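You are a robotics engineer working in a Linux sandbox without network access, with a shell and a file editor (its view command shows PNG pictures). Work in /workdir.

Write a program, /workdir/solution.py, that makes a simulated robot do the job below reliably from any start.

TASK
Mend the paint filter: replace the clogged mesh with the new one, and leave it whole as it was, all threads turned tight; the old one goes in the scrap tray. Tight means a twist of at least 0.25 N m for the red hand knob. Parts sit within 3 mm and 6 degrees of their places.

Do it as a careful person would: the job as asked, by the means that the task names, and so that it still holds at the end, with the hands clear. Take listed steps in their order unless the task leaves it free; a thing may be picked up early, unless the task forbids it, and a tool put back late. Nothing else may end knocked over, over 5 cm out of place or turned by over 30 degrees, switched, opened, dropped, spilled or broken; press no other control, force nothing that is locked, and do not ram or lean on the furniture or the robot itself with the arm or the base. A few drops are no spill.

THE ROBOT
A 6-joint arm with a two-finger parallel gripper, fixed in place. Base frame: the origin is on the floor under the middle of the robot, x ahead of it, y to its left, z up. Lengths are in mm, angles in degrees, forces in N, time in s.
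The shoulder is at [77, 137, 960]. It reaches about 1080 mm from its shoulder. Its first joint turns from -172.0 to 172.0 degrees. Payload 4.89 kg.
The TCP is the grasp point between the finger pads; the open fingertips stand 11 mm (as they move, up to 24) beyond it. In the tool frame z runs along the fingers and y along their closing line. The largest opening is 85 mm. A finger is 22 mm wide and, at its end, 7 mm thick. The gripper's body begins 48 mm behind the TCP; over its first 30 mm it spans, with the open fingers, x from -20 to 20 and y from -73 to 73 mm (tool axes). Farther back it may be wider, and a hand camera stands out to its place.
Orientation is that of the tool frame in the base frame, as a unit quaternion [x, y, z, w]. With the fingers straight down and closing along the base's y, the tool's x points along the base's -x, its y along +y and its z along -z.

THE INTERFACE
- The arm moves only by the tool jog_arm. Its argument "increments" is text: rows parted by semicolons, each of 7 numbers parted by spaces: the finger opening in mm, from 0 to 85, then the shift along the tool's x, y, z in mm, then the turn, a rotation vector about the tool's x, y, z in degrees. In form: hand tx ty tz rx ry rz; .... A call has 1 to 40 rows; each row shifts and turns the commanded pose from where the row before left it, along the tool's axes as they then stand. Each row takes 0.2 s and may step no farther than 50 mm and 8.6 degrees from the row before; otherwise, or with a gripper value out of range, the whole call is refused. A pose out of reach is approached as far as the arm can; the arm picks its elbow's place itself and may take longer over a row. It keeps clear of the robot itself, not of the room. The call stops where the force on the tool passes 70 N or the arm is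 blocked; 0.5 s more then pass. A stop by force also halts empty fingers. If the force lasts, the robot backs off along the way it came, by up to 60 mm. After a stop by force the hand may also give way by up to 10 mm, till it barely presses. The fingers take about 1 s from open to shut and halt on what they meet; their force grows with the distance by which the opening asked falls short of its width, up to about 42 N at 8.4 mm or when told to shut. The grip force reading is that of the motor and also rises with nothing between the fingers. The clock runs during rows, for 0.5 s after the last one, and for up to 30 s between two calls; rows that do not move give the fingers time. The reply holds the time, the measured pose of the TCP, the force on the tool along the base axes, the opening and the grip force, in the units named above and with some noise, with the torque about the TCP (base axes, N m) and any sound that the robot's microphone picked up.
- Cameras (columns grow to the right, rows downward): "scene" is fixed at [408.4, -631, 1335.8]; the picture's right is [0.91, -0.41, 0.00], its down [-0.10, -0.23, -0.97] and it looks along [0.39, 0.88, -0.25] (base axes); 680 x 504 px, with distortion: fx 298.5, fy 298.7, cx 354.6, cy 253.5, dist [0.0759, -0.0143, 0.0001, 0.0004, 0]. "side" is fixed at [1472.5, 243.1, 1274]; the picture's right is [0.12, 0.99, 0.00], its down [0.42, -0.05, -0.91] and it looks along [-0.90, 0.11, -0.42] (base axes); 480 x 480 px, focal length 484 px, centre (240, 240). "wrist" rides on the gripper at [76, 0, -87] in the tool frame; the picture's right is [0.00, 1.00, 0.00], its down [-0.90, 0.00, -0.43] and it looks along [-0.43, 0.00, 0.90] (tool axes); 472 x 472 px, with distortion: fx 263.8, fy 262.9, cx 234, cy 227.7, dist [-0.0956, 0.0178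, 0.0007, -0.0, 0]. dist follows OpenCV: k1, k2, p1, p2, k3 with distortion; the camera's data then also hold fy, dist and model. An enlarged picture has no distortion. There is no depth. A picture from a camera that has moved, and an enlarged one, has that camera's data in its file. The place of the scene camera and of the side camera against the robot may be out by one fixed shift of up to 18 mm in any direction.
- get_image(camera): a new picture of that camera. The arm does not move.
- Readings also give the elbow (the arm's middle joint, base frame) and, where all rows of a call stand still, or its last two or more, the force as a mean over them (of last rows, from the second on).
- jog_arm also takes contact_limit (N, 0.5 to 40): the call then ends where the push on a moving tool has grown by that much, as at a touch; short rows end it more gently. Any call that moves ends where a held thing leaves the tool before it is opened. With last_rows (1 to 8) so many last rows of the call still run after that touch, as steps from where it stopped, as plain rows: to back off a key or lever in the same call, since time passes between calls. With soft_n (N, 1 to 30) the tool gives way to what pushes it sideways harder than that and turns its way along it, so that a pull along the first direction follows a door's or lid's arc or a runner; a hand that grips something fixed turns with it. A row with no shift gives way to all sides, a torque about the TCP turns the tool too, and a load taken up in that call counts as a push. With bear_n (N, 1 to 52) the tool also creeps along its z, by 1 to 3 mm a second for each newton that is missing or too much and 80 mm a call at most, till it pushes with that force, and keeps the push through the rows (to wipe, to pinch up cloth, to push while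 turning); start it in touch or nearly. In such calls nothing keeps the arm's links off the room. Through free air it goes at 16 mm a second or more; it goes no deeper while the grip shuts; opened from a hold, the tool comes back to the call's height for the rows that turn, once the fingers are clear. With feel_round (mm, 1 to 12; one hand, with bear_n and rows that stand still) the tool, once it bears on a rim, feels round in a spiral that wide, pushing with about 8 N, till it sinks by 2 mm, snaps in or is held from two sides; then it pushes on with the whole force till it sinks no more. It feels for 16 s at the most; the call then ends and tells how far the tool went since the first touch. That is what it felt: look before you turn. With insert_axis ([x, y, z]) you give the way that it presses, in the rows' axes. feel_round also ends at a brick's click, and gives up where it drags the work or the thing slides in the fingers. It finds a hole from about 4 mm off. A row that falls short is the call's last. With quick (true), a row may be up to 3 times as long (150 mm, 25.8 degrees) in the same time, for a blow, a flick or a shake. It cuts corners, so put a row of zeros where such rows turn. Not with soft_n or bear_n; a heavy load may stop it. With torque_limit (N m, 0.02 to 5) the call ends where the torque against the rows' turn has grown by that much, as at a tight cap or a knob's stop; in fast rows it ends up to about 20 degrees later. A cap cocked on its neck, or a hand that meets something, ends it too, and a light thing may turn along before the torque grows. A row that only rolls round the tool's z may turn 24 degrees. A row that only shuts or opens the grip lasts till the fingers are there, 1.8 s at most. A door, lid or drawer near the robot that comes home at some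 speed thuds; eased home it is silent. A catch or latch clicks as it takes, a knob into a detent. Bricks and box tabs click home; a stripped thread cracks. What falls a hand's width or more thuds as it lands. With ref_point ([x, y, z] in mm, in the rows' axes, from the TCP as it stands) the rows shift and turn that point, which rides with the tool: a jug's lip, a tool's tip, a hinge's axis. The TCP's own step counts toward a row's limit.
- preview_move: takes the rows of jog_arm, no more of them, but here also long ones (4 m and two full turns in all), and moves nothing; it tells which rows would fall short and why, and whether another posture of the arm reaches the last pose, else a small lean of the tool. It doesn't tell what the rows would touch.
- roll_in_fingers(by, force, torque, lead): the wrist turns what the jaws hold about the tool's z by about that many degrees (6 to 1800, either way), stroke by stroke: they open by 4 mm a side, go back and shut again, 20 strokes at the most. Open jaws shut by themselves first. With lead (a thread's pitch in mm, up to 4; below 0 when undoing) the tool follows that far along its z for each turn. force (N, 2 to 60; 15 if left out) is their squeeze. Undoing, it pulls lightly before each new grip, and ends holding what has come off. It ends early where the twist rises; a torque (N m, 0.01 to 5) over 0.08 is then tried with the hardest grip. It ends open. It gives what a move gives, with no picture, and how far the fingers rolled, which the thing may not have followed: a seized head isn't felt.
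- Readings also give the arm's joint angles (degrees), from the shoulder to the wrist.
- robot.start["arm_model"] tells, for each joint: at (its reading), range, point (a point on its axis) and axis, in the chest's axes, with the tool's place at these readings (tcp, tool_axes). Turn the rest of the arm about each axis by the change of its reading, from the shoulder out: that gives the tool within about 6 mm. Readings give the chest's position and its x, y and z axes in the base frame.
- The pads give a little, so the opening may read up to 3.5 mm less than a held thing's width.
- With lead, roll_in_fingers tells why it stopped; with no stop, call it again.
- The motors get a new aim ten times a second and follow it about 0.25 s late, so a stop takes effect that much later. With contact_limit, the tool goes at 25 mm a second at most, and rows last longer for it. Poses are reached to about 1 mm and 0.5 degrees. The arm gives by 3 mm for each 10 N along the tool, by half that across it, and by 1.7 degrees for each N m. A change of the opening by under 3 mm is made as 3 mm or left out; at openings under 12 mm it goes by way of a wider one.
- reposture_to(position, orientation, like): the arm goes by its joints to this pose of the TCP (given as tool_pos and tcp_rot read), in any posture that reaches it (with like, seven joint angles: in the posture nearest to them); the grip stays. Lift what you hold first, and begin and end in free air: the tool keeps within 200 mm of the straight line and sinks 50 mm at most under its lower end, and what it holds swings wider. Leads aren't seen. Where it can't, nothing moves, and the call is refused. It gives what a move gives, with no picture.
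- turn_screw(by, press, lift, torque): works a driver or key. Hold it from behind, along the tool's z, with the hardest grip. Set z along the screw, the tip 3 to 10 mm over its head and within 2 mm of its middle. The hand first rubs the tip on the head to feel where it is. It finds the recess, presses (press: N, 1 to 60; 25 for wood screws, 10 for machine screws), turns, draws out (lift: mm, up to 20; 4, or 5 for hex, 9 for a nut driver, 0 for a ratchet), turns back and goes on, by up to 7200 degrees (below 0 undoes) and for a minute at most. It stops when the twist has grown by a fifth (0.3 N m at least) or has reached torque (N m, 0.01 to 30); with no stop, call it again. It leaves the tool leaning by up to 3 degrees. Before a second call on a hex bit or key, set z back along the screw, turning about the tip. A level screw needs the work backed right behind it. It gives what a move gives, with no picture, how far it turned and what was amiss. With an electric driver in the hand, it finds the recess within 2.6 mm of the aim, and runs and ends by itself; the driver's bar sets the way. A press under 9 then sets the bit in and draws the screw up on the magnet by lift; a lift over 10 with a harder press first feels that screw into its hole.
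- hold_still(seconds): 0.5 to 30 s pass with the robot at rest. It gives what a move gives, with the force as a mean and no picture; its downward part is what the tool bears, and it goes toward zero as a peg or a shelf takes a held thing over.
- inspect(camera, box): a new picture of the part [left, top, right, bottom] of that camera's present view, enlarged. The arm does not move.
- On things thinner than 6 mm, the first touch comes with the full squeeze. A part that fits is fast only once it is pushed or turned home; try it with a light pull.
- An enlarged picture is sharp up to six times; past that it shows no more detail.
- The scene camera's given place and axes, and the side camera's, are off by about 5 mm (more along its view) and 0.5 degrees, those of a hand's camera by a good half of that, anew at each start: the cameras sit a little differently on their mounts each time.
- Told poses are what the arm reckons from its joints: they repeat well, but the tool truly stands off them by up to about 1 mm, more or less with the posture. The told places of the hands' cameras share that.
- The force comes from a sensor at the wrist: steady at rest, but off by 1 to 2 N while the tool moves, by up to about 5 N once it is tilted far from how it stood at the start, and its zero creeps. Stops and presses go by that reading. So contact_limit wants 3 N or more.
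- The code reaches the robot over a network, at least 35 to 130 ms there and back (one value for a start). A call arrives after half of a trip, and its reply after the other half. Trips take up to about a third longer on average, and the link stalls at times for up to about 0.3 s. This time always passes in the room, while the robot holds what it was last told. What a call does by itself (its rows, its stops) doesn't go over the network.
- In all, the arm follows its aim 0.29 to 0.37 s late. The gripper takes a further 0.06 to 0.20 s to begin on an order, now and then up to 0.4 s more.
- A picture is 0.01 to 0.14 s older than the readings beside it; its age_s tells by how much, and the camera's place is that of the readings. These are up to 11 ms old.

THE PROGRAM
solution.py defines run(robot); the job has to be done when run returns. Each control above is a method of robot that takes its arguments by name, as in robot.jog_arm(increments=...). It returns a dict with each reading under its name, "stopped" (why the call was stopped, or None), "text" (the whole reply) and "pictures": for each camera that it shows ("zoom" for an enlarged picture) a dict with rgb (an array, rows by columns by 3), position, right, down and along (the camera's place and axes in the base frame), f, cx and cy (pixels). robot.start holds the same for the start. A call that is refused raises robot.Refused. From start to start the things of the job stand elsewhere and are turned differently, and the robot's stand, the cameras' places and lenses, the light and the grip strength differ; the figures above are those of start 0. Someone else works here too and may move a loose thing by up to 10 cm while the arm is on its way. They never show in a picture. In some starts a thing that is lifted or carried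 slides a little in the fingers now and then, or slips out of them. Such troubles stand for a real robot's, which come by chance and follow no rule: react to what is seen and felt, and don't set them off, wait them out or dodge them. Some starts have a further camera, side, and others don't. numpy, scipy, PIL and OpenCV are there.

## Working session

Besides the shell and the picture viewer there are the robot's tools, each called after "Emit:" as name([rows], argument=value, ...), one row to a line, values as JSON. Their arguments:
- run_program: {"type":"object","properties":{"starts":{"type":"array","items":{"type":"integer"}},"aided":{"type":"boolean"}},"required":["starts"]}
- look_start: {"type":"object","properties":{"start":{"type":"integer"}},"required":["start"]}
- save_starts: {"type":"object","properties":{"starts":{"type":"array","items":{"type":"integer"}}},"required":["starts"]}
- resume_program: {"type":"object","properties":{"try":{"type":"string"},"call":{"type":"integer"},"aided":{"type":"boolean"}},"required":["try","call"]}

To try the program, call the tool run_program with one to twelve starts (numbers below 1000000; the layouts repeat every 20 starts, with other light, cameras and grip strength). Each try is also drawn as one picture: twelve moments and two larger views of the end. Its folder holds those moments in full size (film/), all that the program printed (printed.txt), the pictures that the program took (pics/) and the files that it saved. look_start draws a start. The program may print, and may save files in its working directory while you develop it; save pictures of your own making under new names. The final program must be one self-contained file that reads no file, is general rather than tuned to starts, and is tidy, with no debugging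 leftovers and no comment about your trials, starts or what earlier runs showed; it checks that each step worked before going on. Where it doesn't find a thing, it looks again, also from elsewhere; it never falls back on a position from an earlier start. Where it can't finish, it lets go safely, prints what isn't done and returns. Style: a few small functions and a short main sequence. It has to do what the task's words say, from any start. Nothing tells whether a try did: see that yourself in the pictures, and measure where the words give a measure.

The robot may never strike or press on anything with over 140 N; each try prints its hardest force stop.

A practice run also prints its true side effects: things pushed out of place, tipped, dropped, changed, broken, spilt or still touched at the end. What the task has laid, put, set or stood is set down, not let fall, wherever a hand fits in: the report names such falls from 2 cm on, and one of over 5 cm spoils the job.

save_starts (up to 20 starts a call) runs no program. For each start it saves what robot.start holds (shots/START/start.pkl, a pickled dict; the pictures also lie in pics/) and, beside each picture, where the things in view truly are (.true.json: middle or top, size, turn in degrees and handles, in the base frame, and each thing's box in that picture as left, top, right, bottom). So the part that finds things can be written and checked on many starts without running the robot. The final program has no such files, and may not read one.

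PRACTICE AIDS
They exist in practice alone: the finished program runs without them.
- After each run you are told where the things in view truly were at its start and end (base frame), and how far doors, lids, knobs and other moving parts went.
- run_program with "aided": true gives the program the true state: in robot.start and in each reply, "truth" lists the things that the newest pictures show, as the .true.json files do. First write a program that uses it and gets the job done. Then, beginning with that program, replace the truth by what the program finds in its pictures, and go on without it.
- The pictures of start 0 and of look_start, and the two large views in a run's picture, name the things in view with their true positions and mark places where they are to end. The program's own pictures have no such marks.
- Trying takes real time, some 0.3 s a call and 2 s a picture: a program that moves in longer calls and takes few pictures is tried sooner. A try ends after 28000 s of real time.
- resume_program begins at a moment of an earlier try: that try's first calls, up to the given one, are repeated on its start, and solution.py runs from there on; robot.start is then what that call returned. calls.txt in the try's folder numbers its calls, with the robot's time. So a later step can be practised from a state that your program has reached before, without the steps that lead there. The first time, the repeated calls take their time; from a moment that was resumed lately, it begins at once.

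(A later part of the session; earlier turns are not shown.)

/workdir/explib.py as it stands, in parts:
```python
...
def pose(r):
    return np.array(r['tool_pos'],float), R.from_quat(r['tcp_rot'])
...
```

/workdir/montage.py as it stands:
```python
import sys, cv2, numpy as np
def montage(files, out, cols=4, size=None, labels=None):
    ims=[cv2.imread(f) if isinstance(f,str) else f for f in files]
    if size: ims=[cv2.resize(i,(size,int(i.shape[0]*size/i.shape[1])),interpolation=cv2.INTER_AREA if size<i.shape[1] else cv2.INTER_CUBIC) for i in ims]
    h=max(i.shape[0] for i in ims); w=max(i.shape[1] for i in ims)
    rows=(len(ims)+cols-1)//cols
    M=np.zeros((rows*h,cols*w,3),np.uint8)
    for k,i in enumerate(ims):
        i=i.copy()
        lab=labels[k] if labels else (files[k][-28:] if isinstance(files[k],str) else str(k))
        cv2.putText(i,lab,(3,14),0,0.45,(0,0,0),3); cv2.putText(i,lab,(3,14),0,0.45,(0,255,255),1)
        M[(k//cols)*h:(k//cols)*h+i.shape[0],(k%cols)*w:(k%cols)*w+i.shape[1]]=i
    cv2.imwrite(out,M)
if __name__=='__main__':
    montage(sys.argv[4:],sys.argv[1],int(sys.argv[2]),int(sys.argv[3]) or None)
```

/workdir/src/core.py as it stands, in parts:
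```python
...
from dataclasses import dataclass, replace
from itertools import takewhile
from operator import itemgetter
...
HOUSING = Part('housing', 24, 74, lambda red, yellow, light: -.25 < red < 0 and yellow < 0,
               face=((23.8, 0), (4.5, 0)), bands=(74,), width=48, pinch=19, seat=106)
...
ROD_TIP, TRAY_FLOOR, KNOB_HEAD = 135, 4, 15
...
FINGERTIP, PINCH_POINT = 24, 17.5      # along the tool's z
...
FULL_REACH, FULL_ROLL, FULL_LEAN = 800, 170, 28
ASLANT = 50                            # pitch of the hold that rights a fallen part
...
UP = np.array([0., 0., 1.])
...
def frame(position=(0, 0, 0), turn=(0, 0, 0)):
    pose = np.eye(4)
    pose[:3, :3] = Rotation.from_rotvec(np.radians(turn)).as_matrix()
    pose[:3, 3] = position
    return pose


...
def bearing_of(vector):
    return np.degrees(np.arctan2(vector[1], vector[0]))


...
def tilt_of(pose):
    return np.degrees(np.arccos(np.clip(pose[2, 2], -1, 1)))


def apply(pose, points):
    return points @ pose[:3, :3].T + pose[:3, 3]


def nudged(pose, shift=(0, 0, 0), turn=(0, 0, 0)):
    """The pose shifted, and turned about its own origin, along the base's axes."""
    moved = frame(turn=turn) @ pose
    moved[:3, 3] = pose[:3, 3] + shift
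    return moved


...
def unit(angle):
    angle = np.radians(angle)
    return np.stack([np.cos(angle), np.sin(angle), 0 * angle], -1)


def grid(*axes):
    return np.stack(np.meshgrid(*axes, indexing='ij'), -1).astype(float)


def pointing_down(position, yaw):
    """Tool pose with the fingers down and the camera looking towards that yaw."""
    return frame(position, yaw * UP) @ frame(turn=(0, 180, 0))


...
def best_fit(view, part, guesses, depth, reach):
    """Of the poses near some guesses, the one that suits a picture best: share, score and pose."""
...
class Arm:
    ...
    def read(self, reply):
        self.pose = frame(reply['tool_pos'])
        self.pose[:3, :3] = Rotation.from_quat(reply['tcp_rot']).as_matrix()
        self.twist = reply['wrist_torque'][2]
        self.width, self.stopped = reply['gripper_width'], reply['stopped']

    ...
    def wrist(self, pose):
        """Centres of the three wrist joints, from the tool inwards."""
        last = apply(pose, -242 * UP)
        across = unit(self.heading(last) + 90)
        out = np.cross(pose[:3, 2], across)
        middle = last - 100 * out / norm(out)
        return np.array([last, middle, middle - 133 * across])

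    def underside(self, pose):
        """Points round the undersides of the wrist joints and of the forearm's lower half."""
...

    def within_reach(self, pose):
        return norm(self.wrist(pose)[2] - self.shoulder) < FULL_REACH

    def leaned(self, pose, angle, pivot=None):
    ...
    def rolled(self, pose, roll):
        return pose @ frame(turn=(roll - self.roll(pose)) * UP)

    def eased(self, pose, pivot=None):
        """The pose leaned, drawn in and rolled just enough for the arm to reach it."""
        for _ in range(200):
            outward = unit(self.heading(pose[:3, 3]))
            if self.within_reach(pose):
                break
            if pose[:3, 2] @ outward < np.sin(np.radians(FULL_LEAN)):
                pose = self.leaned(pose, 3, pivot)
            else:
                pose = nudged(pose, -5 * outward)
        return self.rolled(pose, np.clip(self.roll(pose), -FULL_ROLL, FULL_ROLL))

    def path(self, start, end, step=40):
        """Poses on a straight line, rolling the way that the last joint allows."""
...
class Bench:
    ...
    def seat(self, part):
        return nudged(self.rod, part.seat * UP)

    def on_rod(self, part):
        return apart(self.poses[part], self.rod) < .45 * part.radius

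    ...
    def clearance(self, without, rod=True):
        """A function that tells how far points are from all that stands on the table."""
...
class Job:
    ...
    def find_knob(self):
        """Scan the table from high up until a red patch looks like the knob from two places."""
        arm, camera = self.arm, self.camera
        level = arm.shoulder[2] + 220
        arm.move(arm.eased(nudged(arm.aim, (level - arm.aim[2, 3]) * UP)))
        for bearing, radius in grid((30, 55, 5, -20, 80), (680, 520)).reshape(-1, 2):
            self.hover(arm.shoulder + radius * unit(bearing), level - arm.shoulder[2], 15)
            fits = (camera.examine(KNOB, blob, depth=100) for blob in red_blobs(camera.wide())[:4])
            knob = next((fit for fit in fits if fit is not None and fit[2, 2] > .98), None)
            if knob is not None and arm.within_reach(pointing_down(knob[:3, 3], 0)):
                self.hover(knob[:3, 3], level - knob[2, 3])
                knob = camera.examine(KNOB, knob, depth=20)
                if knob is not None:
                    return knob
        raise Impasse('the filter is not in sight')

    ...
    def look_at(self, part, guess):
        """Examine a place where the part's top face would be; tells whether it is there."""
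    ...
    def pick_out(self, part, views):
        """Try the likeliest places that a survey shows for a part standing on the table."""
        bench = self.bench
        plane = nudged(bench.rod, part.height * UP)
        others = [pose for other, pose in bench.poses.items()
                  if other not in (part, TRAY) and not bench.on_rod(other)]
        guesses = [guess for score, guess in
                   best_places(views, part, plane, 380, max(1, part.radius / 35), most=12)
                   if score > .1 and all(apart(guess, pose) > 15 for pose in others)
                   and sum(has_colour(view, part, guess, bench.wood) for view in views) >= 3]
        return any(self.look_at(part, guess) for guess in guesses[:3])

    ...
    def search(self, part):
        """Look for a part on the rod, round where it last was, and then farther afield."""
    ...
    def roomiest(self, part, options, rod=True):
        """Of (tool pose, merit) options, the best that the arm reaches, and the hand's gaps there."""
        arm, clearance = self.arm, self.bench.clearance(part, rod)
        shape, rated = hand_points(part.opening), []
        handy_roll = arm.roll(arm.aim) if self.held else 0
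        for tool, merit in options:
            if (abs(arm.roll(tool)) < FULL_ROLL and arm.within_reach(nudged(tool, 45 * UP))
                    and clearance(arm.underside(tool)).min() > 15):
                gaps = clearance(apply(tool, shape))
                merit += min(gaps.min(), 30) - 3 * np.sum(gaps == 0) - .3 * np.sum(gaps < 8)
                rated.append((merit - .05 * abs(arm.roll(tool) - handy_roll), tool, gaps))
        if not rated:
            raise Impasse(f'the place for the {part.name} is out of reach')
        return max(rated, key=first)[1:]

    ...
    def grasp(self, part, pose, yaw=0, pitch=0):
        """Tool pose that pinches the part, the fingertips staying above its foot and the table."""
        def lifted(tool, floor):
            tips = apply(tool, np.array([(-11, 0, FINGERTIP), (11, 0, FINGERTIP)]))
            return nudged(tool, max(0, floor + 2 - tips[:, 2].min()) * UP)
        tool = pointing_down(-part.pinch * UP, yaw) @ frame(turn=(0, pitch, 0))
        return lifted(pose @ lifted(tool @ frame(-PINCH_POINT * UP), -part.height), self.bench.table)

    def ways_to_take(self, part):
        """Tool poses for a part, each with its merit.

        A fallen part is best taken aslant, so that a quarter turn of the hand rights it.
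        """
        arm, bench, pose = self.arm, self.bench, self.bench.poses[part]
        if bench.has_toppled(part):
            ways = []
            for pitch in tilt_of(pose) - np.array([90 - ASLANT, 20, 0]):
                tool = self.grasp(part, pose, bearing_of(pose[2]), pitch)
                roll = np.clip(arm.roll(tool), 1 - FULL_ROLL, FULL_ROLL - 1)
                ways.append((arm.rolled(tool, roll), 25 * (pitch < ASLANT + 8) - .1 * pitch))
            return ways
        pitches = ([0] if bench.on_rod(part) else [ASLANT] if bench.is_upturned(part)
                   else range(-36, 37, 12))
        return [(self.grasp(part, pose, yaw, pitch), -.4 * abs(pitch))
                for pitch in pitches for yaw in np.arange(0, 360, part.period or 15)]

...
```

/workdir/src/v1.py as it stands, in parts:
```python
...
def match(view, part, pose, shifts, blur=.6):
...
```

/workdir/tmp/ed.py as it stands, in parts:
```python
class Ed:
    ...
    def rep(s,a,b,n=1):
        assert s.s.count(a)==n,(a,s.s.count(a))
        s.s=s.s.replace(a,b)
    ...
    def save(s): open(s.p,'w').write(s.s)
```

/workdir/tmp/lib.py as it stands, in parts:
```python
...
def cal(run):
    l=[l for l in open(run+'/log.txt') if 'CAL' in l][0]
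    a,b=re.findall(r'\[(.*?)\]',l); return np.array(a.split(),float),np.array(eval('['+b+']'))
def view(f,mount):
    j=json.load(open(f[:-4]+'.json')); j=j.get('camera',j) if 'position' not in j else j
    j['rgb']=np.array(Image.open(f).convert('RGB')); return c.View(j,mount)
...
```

```bash
cd /workdir && echo ---- 3 && sed -n '/TEST SLIP/,$p' runs/024_start3/log.txt | grep -E "SEE|LUMPS|##|PLAN|FOUND|stopped|stoop" | cut -c1-210 | head -120
```

```text
---- 3
## TEST SLIP red knob at [  6.  15. 205.]
## Looking again: the red knob slipped out of the fingers.
122    SEE red knob NONE [576.6 568.  881.9] off [  3.2  -3.  -17.9] tilt 3/180 az 31 yaw -102 sc 0.15 q 0.25 err [237.1 112.7 122.9]
124    SEE red knob NONE [575.2 532.7 899.2] off [15.1  7.4 22.8] tilt 13/180 az -154 yaw 33 sc 0.25 q 0.38 err [238.7  78.9 140.5]
142    SEE red knob ok [339.8 455.5 751.8] off [ 0.2 -0.4 -6.6] tilt 1/180 az -127 yaw -31 sc 0.55 q 0.71 err [ 0.9  0.7 -7.2]
   FOUND red knob [-220.3  -69.8   17.4] tilt 1 {'new mesh': ([403.0, 711.0, 760.0], 0), 'filter housing': ([560.0, 525.0, 804.0], 0), 'brass seal collar': ([560.0, 525.0, 847.0], 0), 'red hand knob': ([339.0, 
144    SEE new mesh ok [404.1 710.9 784. ] off [0.3 0.1 0.1] tilt 0/0 az 89 yaw -0 sc 0.57 q 0.88 err [ 1.1 -0.1 -1. ]
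   PLAN red knob [351.4 461.9 760.5] roll 7 tilt 49 gap 0 inside 5
   PLAN red knob [351.4 461.9 760.5] roll 7 tilt 49 gap 14 inside 0
166    SEE red knob ok [339.6 455.9 751.6] off [-0.2  0.4 -0.1] tilt 2/180 az 38 yaw -31 sc 0.57 q 0.53 err [ 0.3  0.7 -7.4]
169    SEE red knob ok [339.2 455.5 750.8] off [-0.3 -0.4 -0.9] tilt 0/180 az -147 yaw -31 sc 0.48 q 0.67 err [ 0.3  0.6 -8.2]
172    SEE red knob ok [338.2 456.3 775.6] off [-0.9  0.9 -0.2] tilt 0/180 az -177 yaw -31 sc 0.38 q 0.70 err [ 0.3  0.3 -8.4]
   PLAN red knob [601.4 641.  768.4] roll 79 tilt 40 gap 30 inside 0
177    SEE red knob ok [608.  637.1 779.5] off [-0.9  0.4 -1. ] tilt 90/90 az 150 yaw -120 sc 0.41 q 0.76 err [ 7.4 -3.9 -0.4]
179 397s take_off/park/lay_down/set_down/rise [601.2 640.6 769.8] tilt 37.7 j6 78.8 F [2.5 1.  2.8] T -0.11 w 36.5 stopped in row 10: the force on the tool changed by as much  
182 410s locate/look_at/stoop/approach/fly [694.  587.  819.2] tilt 1.8 j6 -106.6 F [-0.2  0.4  0. ] T 0.01 w 53.5  
183 412s locate/look_at/stoop/approach/fly [699.8 584.5 819.6] tilt 0.3 j6 -116.4 F [ 0.  -0.2  0. ] T 0.0 w 53.5  
184 413s locate/look_at/stoop/approach [699.8 584.5 819.7] tilt 0.3 j6 -116.4 F [-0.2 -0.2  0. ] T 0.01 w 53.5  
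185    SEE red knob ok [627.8 638.  752.5] off [ 6.2  8.7 -2. ] tilt 90/90 az -30 yaw -120 sc 0.41 q 0.87 err [ 0.4 -0.  -0.4]
   PLAN red knob [625.2 639.5 769. ] roll -117 tilt 20 gap 34 inside 0
190    SEE red knob ok [628.  637.9 752.5] off [ 0.2 -0.1 -0.1] tilt 90/90 az -30 yaw -120 sc 0.48 q 0.87 err [ 0.5 -0.1 -0.5]
193    SEE red knob ok [628.2 638.  752.8] off [0.2 0.1 0.3] tilt 90/90 az -30 yaw -120 sc 0.52 q 0.86 err [ 0.7 -0.1 -0.1]
196    SEE red knob ok [628.7 639.1 777. ] off [0.5 0.7 0. ] tilt 90/90 az -30 yaw -120 sc 0.46 q 0.83 err [ 0.3  0.1 -0.9]
   PLAN red knob [432.2 467.9 768.3] roll -99 tilt 40 gap 30 inside 0
200    SEE red knob ok [430.6 470.1 780.3] off [-0.5  0.1 -0.1] tilt 90/90 az -60 yaw -150 sc 0.48 q 0.89 err [ 0.6  0.4 -0.7]
202 444s take_off/park/lay_down/set_down/rise [429.4 472.  769.6] tilt 19.4 j6 -89.6 F [-0.7 -0.2 -0.1] T -0.03 w 40.8 stopped in row 10: the force on the tool changed by as much  
205 451s locate/look_at/stoop/approach/fly [476.6 392.  818. ] tilt 0.1 j6 -90.3 F [-0.5  0.8  0.2] T 0.0 w 53.5  
206 453s locate/look_at/stoop/approach [476.6 392.1 817.9] tilt 0.1 j6 -90.3 F [-0.4  0.7  0.2] T 0.0 w 53.5  
207    SEE red knob ok [431.7 469.4 752.7] off [ 0.1 -0.  -0.1] tilt 90/90 az -60 yaw -150 sc 0.53 q 0.87 err [ 0.6  0.8 -0.2]
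   PLAN red knob [432.8 467.5 766.2] roll -100 tilt 40 gap 27 inside 0
212    SEE red knob ok [431.5 469.7 752.6] off [-0.1  0.2 -0.2] tilt 90/90 az -60 yaw -150 sc 0.59 q 0.83 err [ 0.5  1.1 -0.4]
215    SEE red knob ok [431.5 469.9 752.6] off [-0.   0.2  0. ] tilt 90/90 az -60 yaw -150 sc 0.56 q 0.85 err [ 0.5  1.2 -0.4]
218    SEE red knob ok [431.7 470.  777. ] off [ 0.4  0.2 -0.2] tilt 90/90 az -60 yaw -150 sc 0.49 q 0.87 err [-0.3  0.4 -0.9]
   PLAN red knob [593.1 651.3 760.5] roll -99 tilt 50 gap 30 inside 0
## TEST SLIP red knob at [-85.  -9. 115.]
## Looking again: the red knob slipped out of the fingers.
223 485s locate/look_at/stoop/approach/fly [543.6 455.1 902.4] tilt 0.1 j6 -95.3 F [-0.6  0.2 -0.2] T 0.0 w 53.5  
224 487s locate/look_at/stoop/approach [543.7 455.2 902.4] tilt 0.1 j6 -95.3 F [-0.7  0.2 -0.2] T 0.01 w 53.5  
225    SEE red knob NONE [493.7 508.2 842.1] off [  4.  -18.9   4.6] tilt 63/180 az -52 yaw -129 sc 0.08 q 0.05 err [248.1 -95.4  89.7]
227    SEE red knob NONE [569.2 513.6 888.9] off [  9.1 -11.7  12.5] tilt 11/180 az 126 yaw 24 sc 0.26 q 0.37 err [ 331.6 -100.3  130.1]
245    SEE red knob NONE [239.3 609.8 741.1] off [ -1.4  -2.8 -17.3] tilt 9/180 az -107 yaw -12 sc 0.25 q 0.44 err [  0.8  -0.4 -17.7]
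   LUMPS [[306.0, 594.0], [295.0, 414.0], [254.0, 606.0]] truth [('red hand knob', [239.0, 612.0, 747.0], 180), ('steel upright', [112.0, 446.0, 769.0], 88)]
246 533s locate/search/look_round/stoop/approach/fly [ 324.4  682.4 1094. ] tilt 0.0 j6 159.9 F [ 0.  -0.4  0.3] T 0.01 w 53.5  
247 536s locate/search/look_round/stoop/approach [324.4 682.7 894.2] tilt 0.0 j6 159.9 F [0.1 0.  0.4] T 0.0 w 53.5  
249 542s locate/search/look_round/stoop/approach/fly [256.4 668.8 935.4] tilt 0.5 j6 119.2 F [0.3 0.1 2.6] T 0.0 w 53.5  
251 547s locate/search/look_round/stoop/approach/fly [218.8 612.  974.4] tilt 0.2 j6 75.1 F [-0.3 -0.1  0.1] T 0.01 w 53.5  
253 553s locate/search/look_round/stoop/approach/fly [230.9 544.6 974.4] tilt 0.3 j6 26.1 F [0.  0.  0.3] T 0.01 w 53.5  
255 559s locate/search/look_round/stoop/approach/fly [287.4 506.5 974.7] tilt 0.1 j6 -26.1 F [-0.5  0.1 -0.1] T 0.02 w 53.5  
257 565s locate/search/look_round/stoop/approach/fly [354.7 518.5 974.4] tilt 0.1 j6 -75.3 F [-0.3 -0.1  0.6] T -0.01 w 53.5  
258 566s locate/search/look_round/stoop/approach [354.6 518.4 930.6] tilt 0.1 j6 -75.3 F [0.  0.  0.6] T 0.02 w 53.5  
260 571s locate/search/look_round/stoop/approach/fly [394.3 575.2 950.6] tilt 0.4 j6 -119.2 F [-0.1 -0.2  0.5] T 0.01 w 53.5  
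261 574s locate/search/look_round/stoop/approach [394.1 574.7 819.6] tilt 0.3 j6 -119.8 F [ 0.  -0.1  0.8] T 0.01 w 53.5  
263 579s locate/search/look_round/stoop/approach/fly [382.2 642.2 819.4] tilt 0.4 j6 -160.2 F [-0.3  0.   0.4] T 0.02 w 53.5  
264 581s locate/search/look_round/stoop/approach [382.3 642.2 819.5] tilt 0.3 j6 -160.1 F [-0.2 -0.2  0.5] T 0.0 w 53.5  
266 586s locate/search/look_round/stoop/approach/fly [379.5 446.2 889.4] tilt 0.2 j6 -160.9 F [-0.1  0.2  0.3] T 0.02 w 53.5  
267 588s locate/search/look_round/stoop/approach [379.1 445.7 819.6] tilt 0.2 j6 -160.9 F [-0.5  0.5  0.5] T 0.0 w 53.5  
269 594s locate/search/look_round/stoop/approach/fly [378.1 377.4 819.8] tilt 0.3 j6 -122.2 F [ 0.1  0.1 -0.1] T 0.0 w 53.5  
270 596s locate/search/look_round/stoop/approach [378.1 377.5 819.8] tilt 0.3 j6 -122.3 F [-0.1  0.1 -0.2] T -0.01 w 53.5  
272 602s locate/search/look_round/stoop/approach/fly [328.3 330.1 970.1] tilt 0.3 j6 -78.9 F [0.3 0.3 0.4] T 0.01 w 53.5  
273 603s locate/search/look_round/stoop/approach [328.2 329.7 948.7] tilt 0.3 j6 -79.0 F [ 0.  -0.1  0.3] T 0.02 w 53.5  
275 609s locate/search/look_round/stoop/approach/fly [259.4 331.2 978.5] tilt 0.3 j6 -27.6 F [ 0.1 -0.4  0. ] T 0.0 w 53.5  
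277 615s locate/search/look_round/stoop/approach/fly [211.4 380.9 978.4] tilt 0.1 j6 27.4 F [0.6 0.  0.4] T -0.01 w 53.5  
279 621s locate/search/look_round/stoop/approach/fly [212.3 448.8 978.7] tilt 0.2 j6 78.1 F [ 0.2 -0.3  0.6] T 0.01 w 53.5  
281 626s locate/search/look_round/stoop/approach/fly [261.8 497.  978.8] tilt 0.2 j6 121.4 F [-0.7  0.   0.6] T 0.01 w 53.5  
283 631s locate/search/look_round/stoop/approach/fly [330.4 496.8 978.6] tilt 0.3 j6 160.5 F [-0.3 -0.5  0.4] T 0.0 w 53.5  
285 637s locate/search/look_round/stoop/approach/fly [264.6 695.5 978.7] tilt 0.3 j6 159.8 F [-0.2 -0.8  0.3] T 0.0 w 53.5  
286 638s locate/search/look_round/stoop/approach [265.  696.1 888.3] tilt 0.2 j6 159.8 F [-0.2 -0.1  0.3] T 0.01 w 53.5  
288 644s locate/search/look_round/stoop/approach/fly [198.6 677.4 978.3] tilt 0.3 j6 119.4 F [-0.3 -0.3  0.3] T 0.01 w 53.5  
290 650s locate/search/look_round/stoop/approach/fly [165.  617.2 978.3] tilt 0.1 j6 75.1 F [0.6 0.2 0.3] T 0.0 w 53.5  
292 656s locate/search/look_round/stoop/approach/fly [182.8 551.  977.9] tilt 0.2 j6 26.0 F [0.2 0.1 0.4] T 0.01 w 53.5  
294 661s locate/search/look_round/stoop/approach/fly [243.  516.5 978.4] tilt 0.2 j6 -26.1 F [-0.2  0.3 -0.1] T 0.0 w 53.5  
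296 667s locate/search/look_round/stoop/approach/fly [309.1 534.4 978.4] tilt 0.3 j6 -75.7 F [-0.1  0.2 -0.3] T 0.0 w 53.5  
298 673s locate/search/look_round/stoop/approach/fly [343.3 593.7 978.1] tilt 0.4 j6 -119.4 F [-0.4 -0.5  0. ] T 0.0 w 53.5  
299 674s locate/search/look_round/stoop/approach [343.2 593.9 955.4] tilt 0.4 j6 -119.4 F [0.2 0.2 0.4] T 0.01 w 53.5  
301 679s locate/search/look_round/stoop/approach/fly [326.2 660.  955.2] tilt 0.3 j6 -160.1 F [ 0.2 -0.5 -0.1] T 0.01 w 53.5  
302 680s locate/search/look_round/stoop/approach [325.7 660.6 910.3] tilt 0.3 j6 -160.0 F [-0.3  0.1  0.3] T 0.01 w 53.5  
304 691s locate/search/look_round/look_at/stoop/approach/fly [150.1 621.6 980.5] tilt 0.3 j6 74.6 F [ 0.2 -0.1 -0.1] T 0.0 w 53.5  
305 692s locate/search/look_round/look_at/stoop/approach/fly [150.  621.5 980.6] tilt 0.2 j6 74.5 F [ 0.3 -0.3  0. ] T 0.01 w 53.5  
306    SEE red knob NONE [239.5 613.  749.7] off [ 0.1 -0.5 -0.4] tilt 56/180 az 175 yaw -12 sc 0.39 q 0.49 err [10.4  0.1 -4.1]
307 698s locate/search/look_round/stoop/approach/fly [531.4 606.2 980. ] tilt 0.3 j6 159.8 F [0.4 0.  0. ] T 0.0 w 53.5  
308 700s locate/search/look_round/stoop/approach [531.3 605.9 843.2] tilt 0.3 j6 159.7 F [-0.1 -0.1  0.5] T 0.01 w 53.5  
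310 707s locate/search/look_round/stoop/approach/fly [462.7 612.3 842.6] tilt 0.1 j6 118.8 F [ 0.3 -0.1 -0.1] T 0.01 w 53.5  
311 708s locate/search/look_round/stoop/approach [462.5 613.  819.7] tilt 0.2 j6 118.9 F [ 0.  -0.2  0.5] T 0.02 w 53.5  
313 714s locate/search/look_round/stoop/approach/fly [410.1 569.  819.9] tilt 0.2 j6 74.5 F [-0.1  0.1  0.2] T 0.01 w 53.5  
314 716s locate/search/look_round/stoop/approach [410.1 569.  820. ] tilt 0.3 j6 74.3 F [0.  0.  0.5] T -0.01 w 53.5  
316 722s locate/search/look_round/stoop/approach/fly [403.4 500.4 869.5] tilt 0.1 j6 25.8 F [-0.3  0.2  0.3] T 0.0 w 53.5  
317 724s locate/search/look_round/stoop/approach [403.5 500.8 819.7] tilt 0.1 j6 25.8 F [-0.3  0.1  0.2] T 0.02 w 53.5  
319 731s locate/search/look_round/stoop/approach/fly [447.5 447.2 819.6] tilt 0.3 j6 -26.0 F [-0.3  0.4  0.5] T 0.02 w 53.5  
320 732s locate/search/look_round/stoop/approach [447.5 447.2 819.6] tilt 0.3 j6 -26.0 F [-0.3  0.3  0.4] T 0.01 w 53.5  
322 738s locate/search/look_round/stoop/approach/fly [516.  440.9 819.6] tilt 0.2 j6 -75.1 F [-0.9 -0.3  0. ] T 0.01 w 53.5  
323 739s locate/search/look_round/stoop/approach [515.9 440.9 819.6] tilt 0.2 j6 -75.1 F [-0.6 -0.5  0.2] T 0.0 w 53.5  
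325 746s locate/search/look_round/stoop/approach/fly [568.6 484.2 909.7] tilt 0.2 j6 -118.9 F [ 0.4 -0.4 -0.1] T 0.01 w 53.5  
327 752s locate/search/look_round/stoop/approach/fly [575.6 553.1 909.8] tilt 0.2 j6 -159.6 F [ 0.2 -0.5  0. ] T 0.01 w 53.5  
   LUMPS [] truth [('red hand knob', [239.0, 612.0, 747.0], 180)]
   LUMPS [] truth [('red hand knob', [239.0, 612.0, 747.0], 180)]
   LUMPS [[294.0, 416.0]] truth [('red hand knob', [239.0, 612.0, 747.0], 180)]
377 866s locate/search/look_round/stoop/approach/fly [ 328.3  500.4 1094.9] tilt 0.2 j6 160.5 F [ 0.  -0.6  0.1] T 0.0 w 53.5  
378 868s locate/search/look_round/stoop/approach [327.9 499.9 969.5] tilt 0.2 j6 160.5 F [0.3 0.1 0.2] T 0.03 w 53.5  
380 873s locate/search/look_round/stoop/approach/fly [259.2 499.7 969.6] tilt 0.2 j6 121.4 F [ 0.4 -0.4  0.1] T -0.01 w 53.5  
382 878s locate/search/look_round/stoop/approach/fly [210.6 451.6 979.5] tilt 0.3 j6 78.2 F [ 0.1 -0.4 -0.4] T 0.02 w 53.5  
384 883s locate/search/look_round/stoop/approach/fly [210.4 382.2 980.1] tilt 0.4 j6 27.6 F [ 0.2  0.4 -0.2] T 0.0 w 53.5  
386 889s locate/search/look_round/stoop/approach/fly [258.1 333.4 979.8] tilt 0.3 j6 -27.8 F [0.  0.5 0.1] T 0.0 w 53.5  
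388 894s locate/search/look_round/stoop/approach/fly [327.5 332.9 979.8] tilt 0.3 j6 -78.8 F [-0.5 -0.1  0. ] T 0.01 w 53.5  
389 897s locate/search/look_round/stoop/approach [327.5 332.8 820.1] tilt 0.3 j6 -78.9 F [0.1 0.2 0. ] T 0.01 w 53.5  
391 902s locate/search/look_round/stoop/approach/fly [376.3 380.9 820.4] tilt 0.3 j6 -122.2 F [-0.5 -0.6 -0.5] T -0.02 w 53.5  
392 904s locate/search/look_round/stoop/approach [376.2 380.9 820.4] tilt 0.3 j6 -122.1 F [-0.5 -0.6 -0.6] T -0.01 w 53.5  
394 909s locate/search/look_round/stoop/approach/fly [377.7 449.8 820. ] tilt 0.3 j6 -160.8 F [ 0.  -0.2 -0.1] T 0.0 w 53.5  
395 910s locate/search/look_round/stoop/approach [377.7 449.7 820. ] tilt 0.3 j6 -160.8 F [ 0.  -0.1 -0.1] T 0.01 w 53.5  
## Stopped, as the red knob is not to be found on the table. Not done: take off the red knob; take off the brass collar; take off the housing; take off the pressure ring; scrap the clogged mesh; fit the new mes
```

```bash
cd /workdir && sed -n '/^144 /,/^178 /p' runs/024_start3/log.txt | cut -c1-170 | grep -v "survey/fly"; ls runs/024_start3/pics | grep png | sed -n '25,70p' | tr '\n' ' '; ls runs/024_start3/
```

```text
144    SEE new mesh ok [404.1 710.9 784. ] off [0.3 0.1 0.1] tilt 0/0 az 89 yaw -0 sc 0.57 q 0.88 err [ 1.1 -0.1 -1. ]
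   PLAN red knob [351.4 461.9 760.5] roll 7 tilt 49 gap 0 inside 5
   PLAN red knob [351.4 461.9 760.5] roll 7 tilt 49 gap 14 inside 0
161 348s take_off/pick/reach_for/set_fingers [ 368.1  466.4 1094.8] tilt 0.3 j6 -158.5 F [ 0.3 -0.5  0.2] T 0.0 w 53.5  
162 357s take_off/pick/reach_for/travel/approach/fly [ 351.8  462.2 1095.1] tilt 48.7 j6 6.5 F [ 2.   1.3 -0.7] T -0.02 w 53.5  
163 358s take_off/pick/reach_for/travel/approach/fly [ 351.8  462.3 1095.1] tilt 48.7 j6 6.5 F [ 2.   1.2 -0.7] T -0.04 w 53.5  
164 360s take_off/pick/reach_for/travel/approach [351.4 461.6 910.5] tilt 48.8 j6 6.5 F [ 2.   1.4 -0.1] T 0.01 w 53.5  
165 366s take_off/pick/reach_for/travel [351.  462.4 794.6] tilt 48.7 j6 6.6 F [1.9 1.2 0.4] T 0.0 w 53.5  
166    SEE red knob ok [339.6 455.9 751.6] off [-0.2  0.4 -0.1] tilt 2/180 az 38 yaw -31 sc 0.57 q 0.53 err [ 0.3  0.7 -7.4]
167 369s take_off/pick/reach_for [351.  462.5 784.1] tilt 51.6 j6 7.2 F [ 2.   1.4 -0.4] T -0.01 w 53.5  
168 371s take_off/pick/reach_for [350.9 462.6 759.8] tilt 51.6 j6 7.2 F [1.9 1.5 0.1] T 0.02 w 53.5  
169    SEE red knob ok [339.2 455.5 750.8] off [-0.3 -0.4 -0.9] tilt 0/180 az -147 yaw -31 sc 0.48 q 0.67 err [ 0.3  0.6 -8.2]
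170 373s take_off/pick/close_on/set_fingers [351.  462.7 760. ] tilt 51.6 j6 7.2 F [1.8 1.9 0.5] T 0.04 w 36.5  
171 375s take_off/pick/rise [350.9 462.6 785. ] tilt 51.6 j6 7.2 F [ 2.1  1.5 -1.2] T -0.02 w 36.5  
172    SEE red knob ok [338.2 456.3 775.6] off [-0.9  0.9 -0.2] tilt 0/180 az -177 yaw -31 sc 0.38 q 0.70 err [ 0.3  0.3 -8.4]
   HOLD [ 1.4  0.6 16.9] axis [45.1 -0.2]
   PLAN red knob [601.4 641.  768.4] roll 79 tilt 40 gap 30 inside 0
173 385s take_off/park/lay_down/set_down/carry_to/travel/approach/skim [525.9 587.9 891.8] tilt 26.7 j6 57.4 F [1.6 0.4 0.9] T -0.09 w 36.5  
174 389s take_off/park/lay_down/set_down/carry_to/travel/approach/skim [600.5 640.8 794.6] tilt 38.1 j6 78.4 F [2.1 0.6 1.4] T -0.1 w 36.5  
175 391s take_off/park/lay_down/set_down/carry_to/travel/approach [600.5 640.8 794.6] tilt 38.1 j6 78.4 F [1.8 0.4 1.5] T -0.08 w 36.5  
176 392s take_off/park/lay_down/set_down/carry_to/travel [600.5 640.8 794.7] tilt 38.1 j6 78.4 F [2.  0.8 1.3] T -0.11 w 36.5  
177    SEE red knob ok [608.  637.1 779.5] off [-0.9  0.4 -1. ] tilt 90/90 az 150 yaw -120 sc 0.41 q 0.76 err [ 7.4 -3.9 -0.4]
   HOLD [ 2.8  0.5 17.1] axis [45.4 -0.4]
178 395s take_off/park/lay_down/set_down [601.4 640.2 775.6] tilt 37.7 j6 78.8 F [1.8 0.8 1.6] T -0.08 w 36.5  
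067_zoom.png 069_zoom.png 078_zoom.png 087_zoom.png 095_zoom.png 104_zoom.png 112_zoom.png 123_zoom.png 133_zoom.png 144_zoom.png 150_zoom.png 153_zoom.png 155_wrist.png 157_wrist.png 159_wrist.png 162_wrist.png 164_wrist.png 166_wrist.png 168_wrist.png 171_wrist.png 173_zoom.png 175_zoom.png 177_wrist.png 180_wrist.png 182_wrist.png 184_wrist.png 186_wrist.png 188_wrist.png 191_wrist.png 193_wrist.png 200_zoom.png 203_zoom.png 206_zoom.png 212_zoom.png 221_zoom.png 226_zoom.png 229_zoom.png 232_zoom.png 237_zoom.png 244_zoom.png 250_zoom.png 253_zoom.png 256_zoom.png 264_zoom.png 266_zoom.png 268_wrist.png calls.txt
film
film.png
log.txt
map040.png
map044.png
map140.png
map160.png
map243.png
map344.png
map360.png
map376.png
pics
printed.txt
solution.py
```

```bash
cd /workdir && R=runs/024_start3; ls $R/film; python3 montage.py tmp/m.png 4 380 $R/pics/164_wrist.png $R/pics/177_wrist.png $R/pics/186_wrist.png $R/pics/193_wrist.png $R/map044.png $R/map160.png $R/map243.png $R/pics/268_wrist.png
```

```text
00_0s.png
01_31s.png
02_77s.png
03_114s.png
04_162s.png
05_207s.png
06_288s.png
07_360s.png
08_511s.png
09_637s.png
10_833s.png
11_915s.png
```

View /workdir/tmp/m.png

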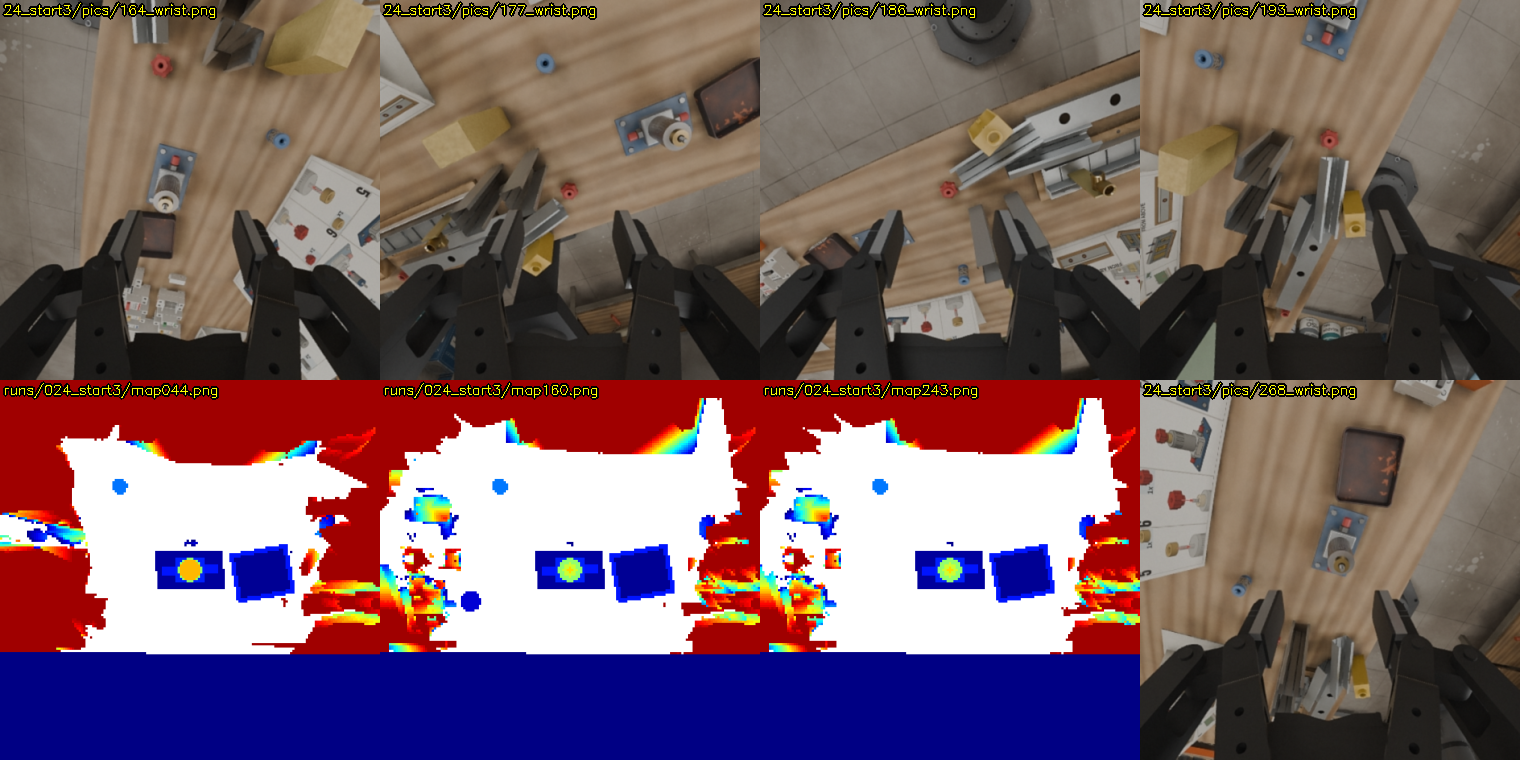

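```bash
cd /workdir && python3 - <<'E'
import glob,re
for f in sorted(glob.glob('runs/0*_start*/log.txt')):
    L=open(f).read().split('\n')
    test=any('TEST' in l for l in L)
    for i,l in enumerate(L):
        if 'held thing left' in l:
            nxt=[x for x in L[i+1:i+4] if x.startswith('##')]
            if any('TEST' in x for x in nxt): continue
            m=re.match(r'\d+ (\d+)s (\S+) \[([^\]]*)\]',l)
            see=[x for x in L[i+1:i+200] if 'SEE' in x and ' ok ' in x][:1]
            stop=[x[:60] for x in L[i+1:] if 'Stopped' in x]
            row=re.search(r'row (\d+)',l).group(1)
            s=re.search(r'SEE (.*?) ok \[([^\]]*)\].*tilt (\d+)',see[0]) if see else None
            p=[float(v) for v in m.group(3).split()]
            d=''
            if s:
                q=[float(v) for v in s.group(2).split()]; d='%s d=%.0f z=%.0f tilt %s'%(s.group(1),((p[0]-q[0])**2+(p[1]-q[1])**2)**.5,q[2]-735,s.group(3))
            print(f[5:-8],m.group(1),m.group(2)[-42:],'row',row,'h=%.0f'%(p[2]-735),(nxt[0][18:40] if nxt else ''),'|',d,stop if not test else '(test run)')
E
```

```text
014_start19 276 take_off/pick/rise row 6 h=158 the brass collar slipp |  []
015_start1 283 take_off/park/set_down/carry_to/travel row 8 h=53 the brass collar slipp |  []
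015_start12 278 take_off/park/set_down/carry_to/travel/fly row 9 h=184 the brass collar slipp |  ['## Stopped, as the hand has no room at the brass collar. Not']
015_start18 269 take_off/park/set_down/carry_to/travel row 8 h=59 the red knob slipped o |  []
015_start18 296 take_off/park/set_down/carry_to/travel/fly row 14 h=184 the brass collar slipp |  []
015_start18 375 take_off/park/set_down/carry_to/travel row 8 h=98 the housing slipped ou |  []
016_start24 264 take_off/park/set_down/carry_to/travel/fly row 18 h=189 the red knob slipped o |  []
016_start25 256 take_off/park/set_down/carry_to/travel row 5 h=99 the red knob slipped o |  ['## Stopped, as the red knob is not to be found standing on t']
017_start0 471 _run_code/pick/rise row 18 h=190 pped out of the finger |  []
018_start0 432 _down/_clumsy/set_down/carry_to/travel/fly row 20 h=142 the red knob slipped o | red knob d=82 z=24 tilt 1 (test run)
018_start0 1054 fit/carry_to/travel/fly row 10 h=187 the brass collar slipp | brass collar d=19 z=11 tilt 0 (test run)
018_start13 336 take_off/pick/rise row 8 h=166 the brass collar slipp | brass collar d=0 z=118 tilt 0 (test run)
018_start5 497 take_off/pick/rise row 15 h=174 the housing slipped ou | housing d=0 z=113 tilt 2 (test run)
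018_start5 772 /park/_clumsy/set_down/carry_to/travel/fly row 13 h=172 the pressure ring slip | pressure ring d=122 z=16 tilt 0 (test run)
018_start6 500 take_off/park/_clumsy/carry_to/travel/fly row 16 h=230 the housing slipped ou |  (test run)
019_start1 372 _off/park/_clumsy/carry_to/travel/approach row 6 h=119 the housing slipped ou | housing d=4 z=74 tilt 0 (test run)
019_start1 809 fit/carry_to/travel/approach/fly row 6 h=195 the red knob slipped o | red knob d=1 z=24 tilt 1 (test run)
019_start12 360 take_off/pick/rise row 8 h=52 the red knob slipped o | red knob d=14 z=16 tilt 1 (test run)
019_start7 288 take_off/pick/rise row 7 h=160 the brass collar slipp | brass collar d=1 z=117 tilt 0 (test run)
019_start7 736 fit/carry_to/travel/approach/fly row 8 h=187 the brass collar slipp | brass collar d=17 z=12 tilt 0 (test run)
019_start7 810 fit/carry_to/travel/approach/fly row 13 h=185 the brass collar slipp | brass collar d=104 z=11 tilt 0 (test run)
019_start8 522 umsy/set_down/carry_to/travel/approach/fly row 22 h=136 the housing slipped ou | housing d=30 z=23 tilt 90 (test run)
019_start8 636 umsy/set_down/carry_to/travel/approach/fly row 9 h=67 the housing slipped ou | housing d=23 z=23 tilt 90 (test run)
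019_start8 847 take_off/park/_clumsy/set_down row 4 h=40 the pressure ring slip | pressure ring d=3 z=15 tilt 0 (test run)
019_start8 1118 fit/pick/rise row 8 h=97 the housing slipped ou | housing d=1 z=75 tilt 2 (test run)
019_start8 1184 fit/pick/rise row 8 h=51 the brass collar slipp | brass collar d=5 z=12 tilt 0 (test run)
020_start34 284 park/set_down/carry_to/travel/approach/fly row 5 h=184 the brass collar slipp |  ['## Stopped, as the brass collar is not to be found on the ta']
020_start36 300 park/set_down/carry_to/travel/approach/fly row 10 h=182 the brass collar slipp | brass collar d=42 z=12 tilt 0 []
020_start37 264 off/park/set_down/carry_to/travel/approach row 8 h=58 the red knob slipped o | red knob d=21 z=24 tilt 1 []
020_start39 291 off/park/set_down/carry_to/travel/approach row 7 h=50 the brass collar slipp | brass collar d=2 z=12 tilt 0 []
021_start44 328 take_off/pick/rise row 8 h=142 the housing slipped ou | housing d=0 z=106 tilt 0 []
022_start0 1181 fit/carry_to/travel/approach/fly row 6 h=186 the brass collar slipp | brass collar d=1 z=12 tilt 1 (test run)
022_start16 293 park/set_down/carry_to/travel/approach/fly row 23 h=184 the brass collar slipp | brass collar d=2 z=12 tilt 0 (test run)
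022_start5 289 park/set_down/carry_to/travel/approach/fly row 14 h=184 the brass collar slipp | brass collar d=19 z=12 tilt 0 (test run)
023_start54 624 fit/carry_to/travel/approach/skim row 6 h=123 the brass collar slipp | brass collar d=79 z=11 tilt 1 []
023_start57 773 fit/pick/rise row 6 h=51 the brass collar slipp | brass collar d=2 z=12 tilt 0 []
023_start61 748 fit/pick/rise row 7 h=52 the brass collar slipp | brass collar d=1 z=12 tilt 0 []
023_start65 339 ark/set_down/carry_to/travel/approach/skim row 13 h=97 the housing slipped ou | housing d=12 z=73 tilt 1 []
024_start7 340 ark/set_down/carry_to/travel/approach/skim row 12 h=99 the housing slipped ou | housing d=38 z=73 tilt 1 (test run)
```

```bash
cd /workdir && cat tmp/ed.py tmp/lib.py && cat > tmp/e23.py <<'E'
import sys; sys.path.insert(0,'tmp')
from ed import *
e=Ed()
e.rep('''    def within_reach(self, pose):
        return norm(self.wrist(pose)[2] - self.shoulder) < FULL_REACH
''','''    def spare_reach(self, pose):
        return FULL_REACH - norm(self.wrist(pose)[2] - self.shoulder)
''')
e.rep('''            if self.within_reach(pose):''','''            if self.spare_reach(pose) > 0:''')
e.rep('''arm.within_reach(pointing_down(knob[:3, 3], 0)):''','''arm.spare_reach(pointing_down(knob[:3, 3], 0)) > 0:''')
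e.rep('''            if (abs(arm.roll(tool)) < FULL_ROLL and arm.within_reach(nudged(tool, 45 * UP))
                    and clearance(arm.underside(tool)).min() > 15):
                gaps = clearance(apply(tool, shape))
                merit += min(gaps.min(), 30) - 3 * np.sum(gaps == 0) - .3 * np.sum(gaps < 8)
                rated.append((merit - .05 * abs(arm.roll(tool) - handy_roll), tool, gaps))
''','''            leeway = min(arm.spare_reach(nudged(tool, 45 * UP)),
                         clearance(arm.underside(tool)).min() - 15)
            if leeway > 0 and abs(arm.roll(tool)) < FULL_ROLL:
                gaps = clearance(apply(tool, shape))
                merit += min(gaps.min(), 30) - 3 * np.sum(gaps == 0) - .3 * np.sum(gaps < 8)
                merit += min(leeway, 12) - .05 * abs(arm.roll(tool) - handy_roll)
                rated.append((merit, tool, gaps))
''')
e.rep('''< .45 * part.radius''','''< part.radius''')
e.rep('''        bench = self.bench
        for height in [part.seat] + [ROD_TIP + 3] * (part is HOUSING):
            if self.look_at(part, nudged(bench.rod, height * UP)) and bench.on_rod(part):
                return True
''','''        bench = self.bench
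        tip = nudged(bench.rod, (ROD_TIP + 3) * UP)
        askew = [nudged(tip, 15 * unit(yaw) - 3 * UP, 16 * unit(yaw + 90))
                 for yaw in range(0, 360, 45)]
        for guess in [bench.seat(part)] + ([tip] + askew) * (part is HOUSING):
            if self.look_at(part, guess) and bench.on_rod(part):
                return True
''')
e.rep('''            tips = apply(tool, np.array([(-11, 0, FINGERTIP), (11, 0, FINGERTIP)]))
            return nudged(tool, max(0, floor + 2 - tips[:, 2].min()) * UP)
''','''            tips = apply(tool, grid((-11, 11), np.array([-.5, .5]) * (part.opening + 14), [FINGERTIP]))
            return nudged(tool, max(0, floor + 2 - tips[..., 2].min()) * UP)
''')
e.rep('''            for pitch in tilt_of(pose) - np.array([90 - ASLANT, 20, 0]):
                tool = self.grasp(part, pose, bearing_of(pose[2]), pitch)
                roll = np.clip(arm.roll(tool), 1 - FULL_ROLL, FULL_ROLL - 1)
                ways.append((arm.rolled(tool, roll), 25 * (pitch < ASLANT + 8) - .1 * pitch))
''','''            for pitch, lean in product(tilt_of(pose) - np.array([90 - ASLANT, 20, 0]),
                                       [0] if part.period else [0, -15, 15]):
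                tool = self.grasp(part, pose, bearing_of(pose[2]) + lean, pitch)
                roll = np.clip(arm.roll(tool), 1 - FULL_ROLL, FULL_ROLL - 1)
                merit = 25 * (pitch < ASLANT + 8) - .1 * pitch - 2 * abs(lean)
                ways.append((arm.rolled(tool, roll), merit))
''')
e.rep('from itertools import takewhile','from itertools import product, takewhile')
e.save()
E
python3 tmp/e23.py && diff src/core_023.py src/core.py | grep -c '^[<>]'; grep -n "SEE housing" runs/024_start12/log.txt | sed -n 5,9p | cut -c1-100; ls runs/024_start12/pics | grep zoom.png | tail -22 | tr '\n' ' '
```

```text
class Ed:
    def __init__(s,p='src/core.py'): s.p=p; s.s=open(p).read()
    def rep(s,a,b,n=1):
        assert s.s.count(a)==n,(a,s.s.count(a))
        s.s=s.s.replace(a,b)
    def between(s,a,b,new):
        i=s.s.index(a); j=s.s.index(b,i); s.s=s.s[:i]+new+s.s[j:]
    def save(s): open(s.p,'w').write(s.s)
import sys,json,re,glob,numpy as np,cv2
sys.path.insert(0,'/workdir/src'); import core as c
from PIL import Image
np.set_printoptions(precision=2,suppress=True,linewidth=170)
def cal(run):
    l=[l for l in open(run+'/log.txt') if 'CAL' in l][0]
    a,b=re.findall(r'\[(.*?)\]',l); return np.array(a.split(),float),np.array(eval('['+b+']'))
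def view(f,mount):
    j=json.load(open(f[:-4]+'.json')); j=j.get('camera',j) if 'position' not in j else j
    j['rgb']=np.array(Image.open(f).convert('RGB')); return c.View(j,mount)
def rect(v,centre,half,step,yaw=0):
    a=np.arange(-half,half+step/2,step)
    pts=c.apply(c.frame(centre,yaw*c.UP),c.grid(a,a,[0])[:,:,0])
    return np.uint8(np.clip(v.colours(pts),0,255)).transpose(1,0,2)[::-1].copy()
39
189:185    SEE housing NONE [507.7 370.  826.6] off [ -3.6  -4.8 -14.2] tilt 1/20 az 42 yaw -0 sc 0.
191:187    SEE housing NONE [502.1 368.8 871.8] off [-9.3 -5.9 -1. ] tilt 3/20 az 115 yaw -0 sc 0.13
202:205    SEE housing NONE [510.  369.  801.5] off [-0.3 -1.7 -7.3] tilt 6/20 az -17 yaw 0 sc 0.20 
204:207    SEE housing NONE [474.  672.7 801.2] off [-9.9  6.8 -7.6] tilt 4/20 az 174 yaw -0 sc 0.14
206:209    SEE housing NONE [826.5 329.  810.5] off [ 1.4 -0.1  1.7] tilt 2/20 az 115 yaw -0 sc 0.22
193_zoom.png 195_zoom.png 198_zoom.png 203_zoom.png 207_zoom.png 210_zoom.png 216_zoom.png 218_zoom.png 221_zoom.png 240_zoom.png 243_zoom.png 245_zoom.png 248_zoom.png 251_zoom.png 255_zoom.png 258_zoom.png 260_zoom.png 263_zoom.png 266_zoom.png 270_zoom.png 289_zoom.png 326_zoom.png 
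```

```bash
cd /workdir && cat > tmp/t21.py <<'E'
import sys; sys.path.insert(0,'tmp')
from lib import *
from core import *
run='runs/024_start12'; k,mount=cal(run); rod=frame(k-142*UP)
tip=nudged(rod,138*UP)
for n in (216,218,221):
    v=view(f'{run}/pics/{n}_zoom.png',mount)
    for yaw in range(0,360,45):
        g=nudged(tip,15*unit(yaw)-3*UP,16*unit(yaw+90))
        sh,sc,p=best_fit(v,HOUSING,[g],10,10)
        print(n,yaw,'%.2f %.2f'%(sh,sc),p[:3,3]-rod[:3,3],'tilt %.0f az %.0f'%(tilt_of(p),bearing_of(p[:,2])))
E
python3 tmp/t21.py; P=runs/024_start12/pics; python3 montage.py tmp/m.png 3 400 $P/216_zoom.png $P/218_zoom.png $P/221_zoom.png
```

```text
216 0 0.18 0.09 [ 19.09   0.75 119.6 ] tilt 19 az -24
216 45 0.87 0.59 [  3.17  18.66 135.13] tilt 20 az 82
216 90 0.88 0.63 [  3.16  18.66 135.29] tilt 20 az 80
216 135 0.88 0.13 [  3.17  18.66 135.13] tilt 20 az 81
216 180 0.19 0.12 [-22.03   2.33 117.11] tilt 19 az 163
216 225 0.20 0.10 [-14.93  -1.49 128.61] tilt 16 az -169
216 270 0.25 0.05 [ -8.15  -5.76 136.4 ] tilt 20 az -79
216 315 0.21 0.03 [  4.01   0.88 149.85] tilt 25 az -72
218 0 0.16 0.13 [  5.15   9.51 145.22] tilt 14 az 6
218 45 0.97 0.49 [  3.45  18.64 135.17] tilt 20 az 81
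218 90 0.97 0.68 [  3.44  18.63 135.21] tilt 20 az 81
218 135 0.38 0.15 [ -0.17  14.71 144.  ] tilt 14 az 100
218 180 0.28 0.15 [-13.34  -5.34 129.42] tilt 16 az -177
218 225 0.27 0.16 [-15.51  -6.75 142.45] tilt 15 az -95
218 270 0.27 0.18 [  8.52 -21.88 131.08] tilt 19 az -66
218 315 0.29 0.12 [ 14.41 -12.68 116.3 ] tilt 13 az -39
221 0 0.19 0.12 [ 20.79   7.74 131.41] tilt 18 az 26
221 45 0.97 0.50 [  3.42  18.64 135.19] tilt 20 az 81
221 90 0.97 0.68 [  3.42  18.64 135.21] tilt 20 az 81
221 135 0.37 0.15 [  0.59  15.58 141.37] tilt 14 az 99
221 180 0.30 0.16 [-14.8   -7.23 134.26] tilt 22 az 120
221 225 0.31 0.17 [-15.92  -6.97 147.05] tilt 17 az -86
221 270 0.27 0.17 [  8.87 -21.85 130.5 ] tilt 11 az -49
221 315 0.33 0.12 [ 11.41  -6.18 127.67] tilt 9 az -15
```

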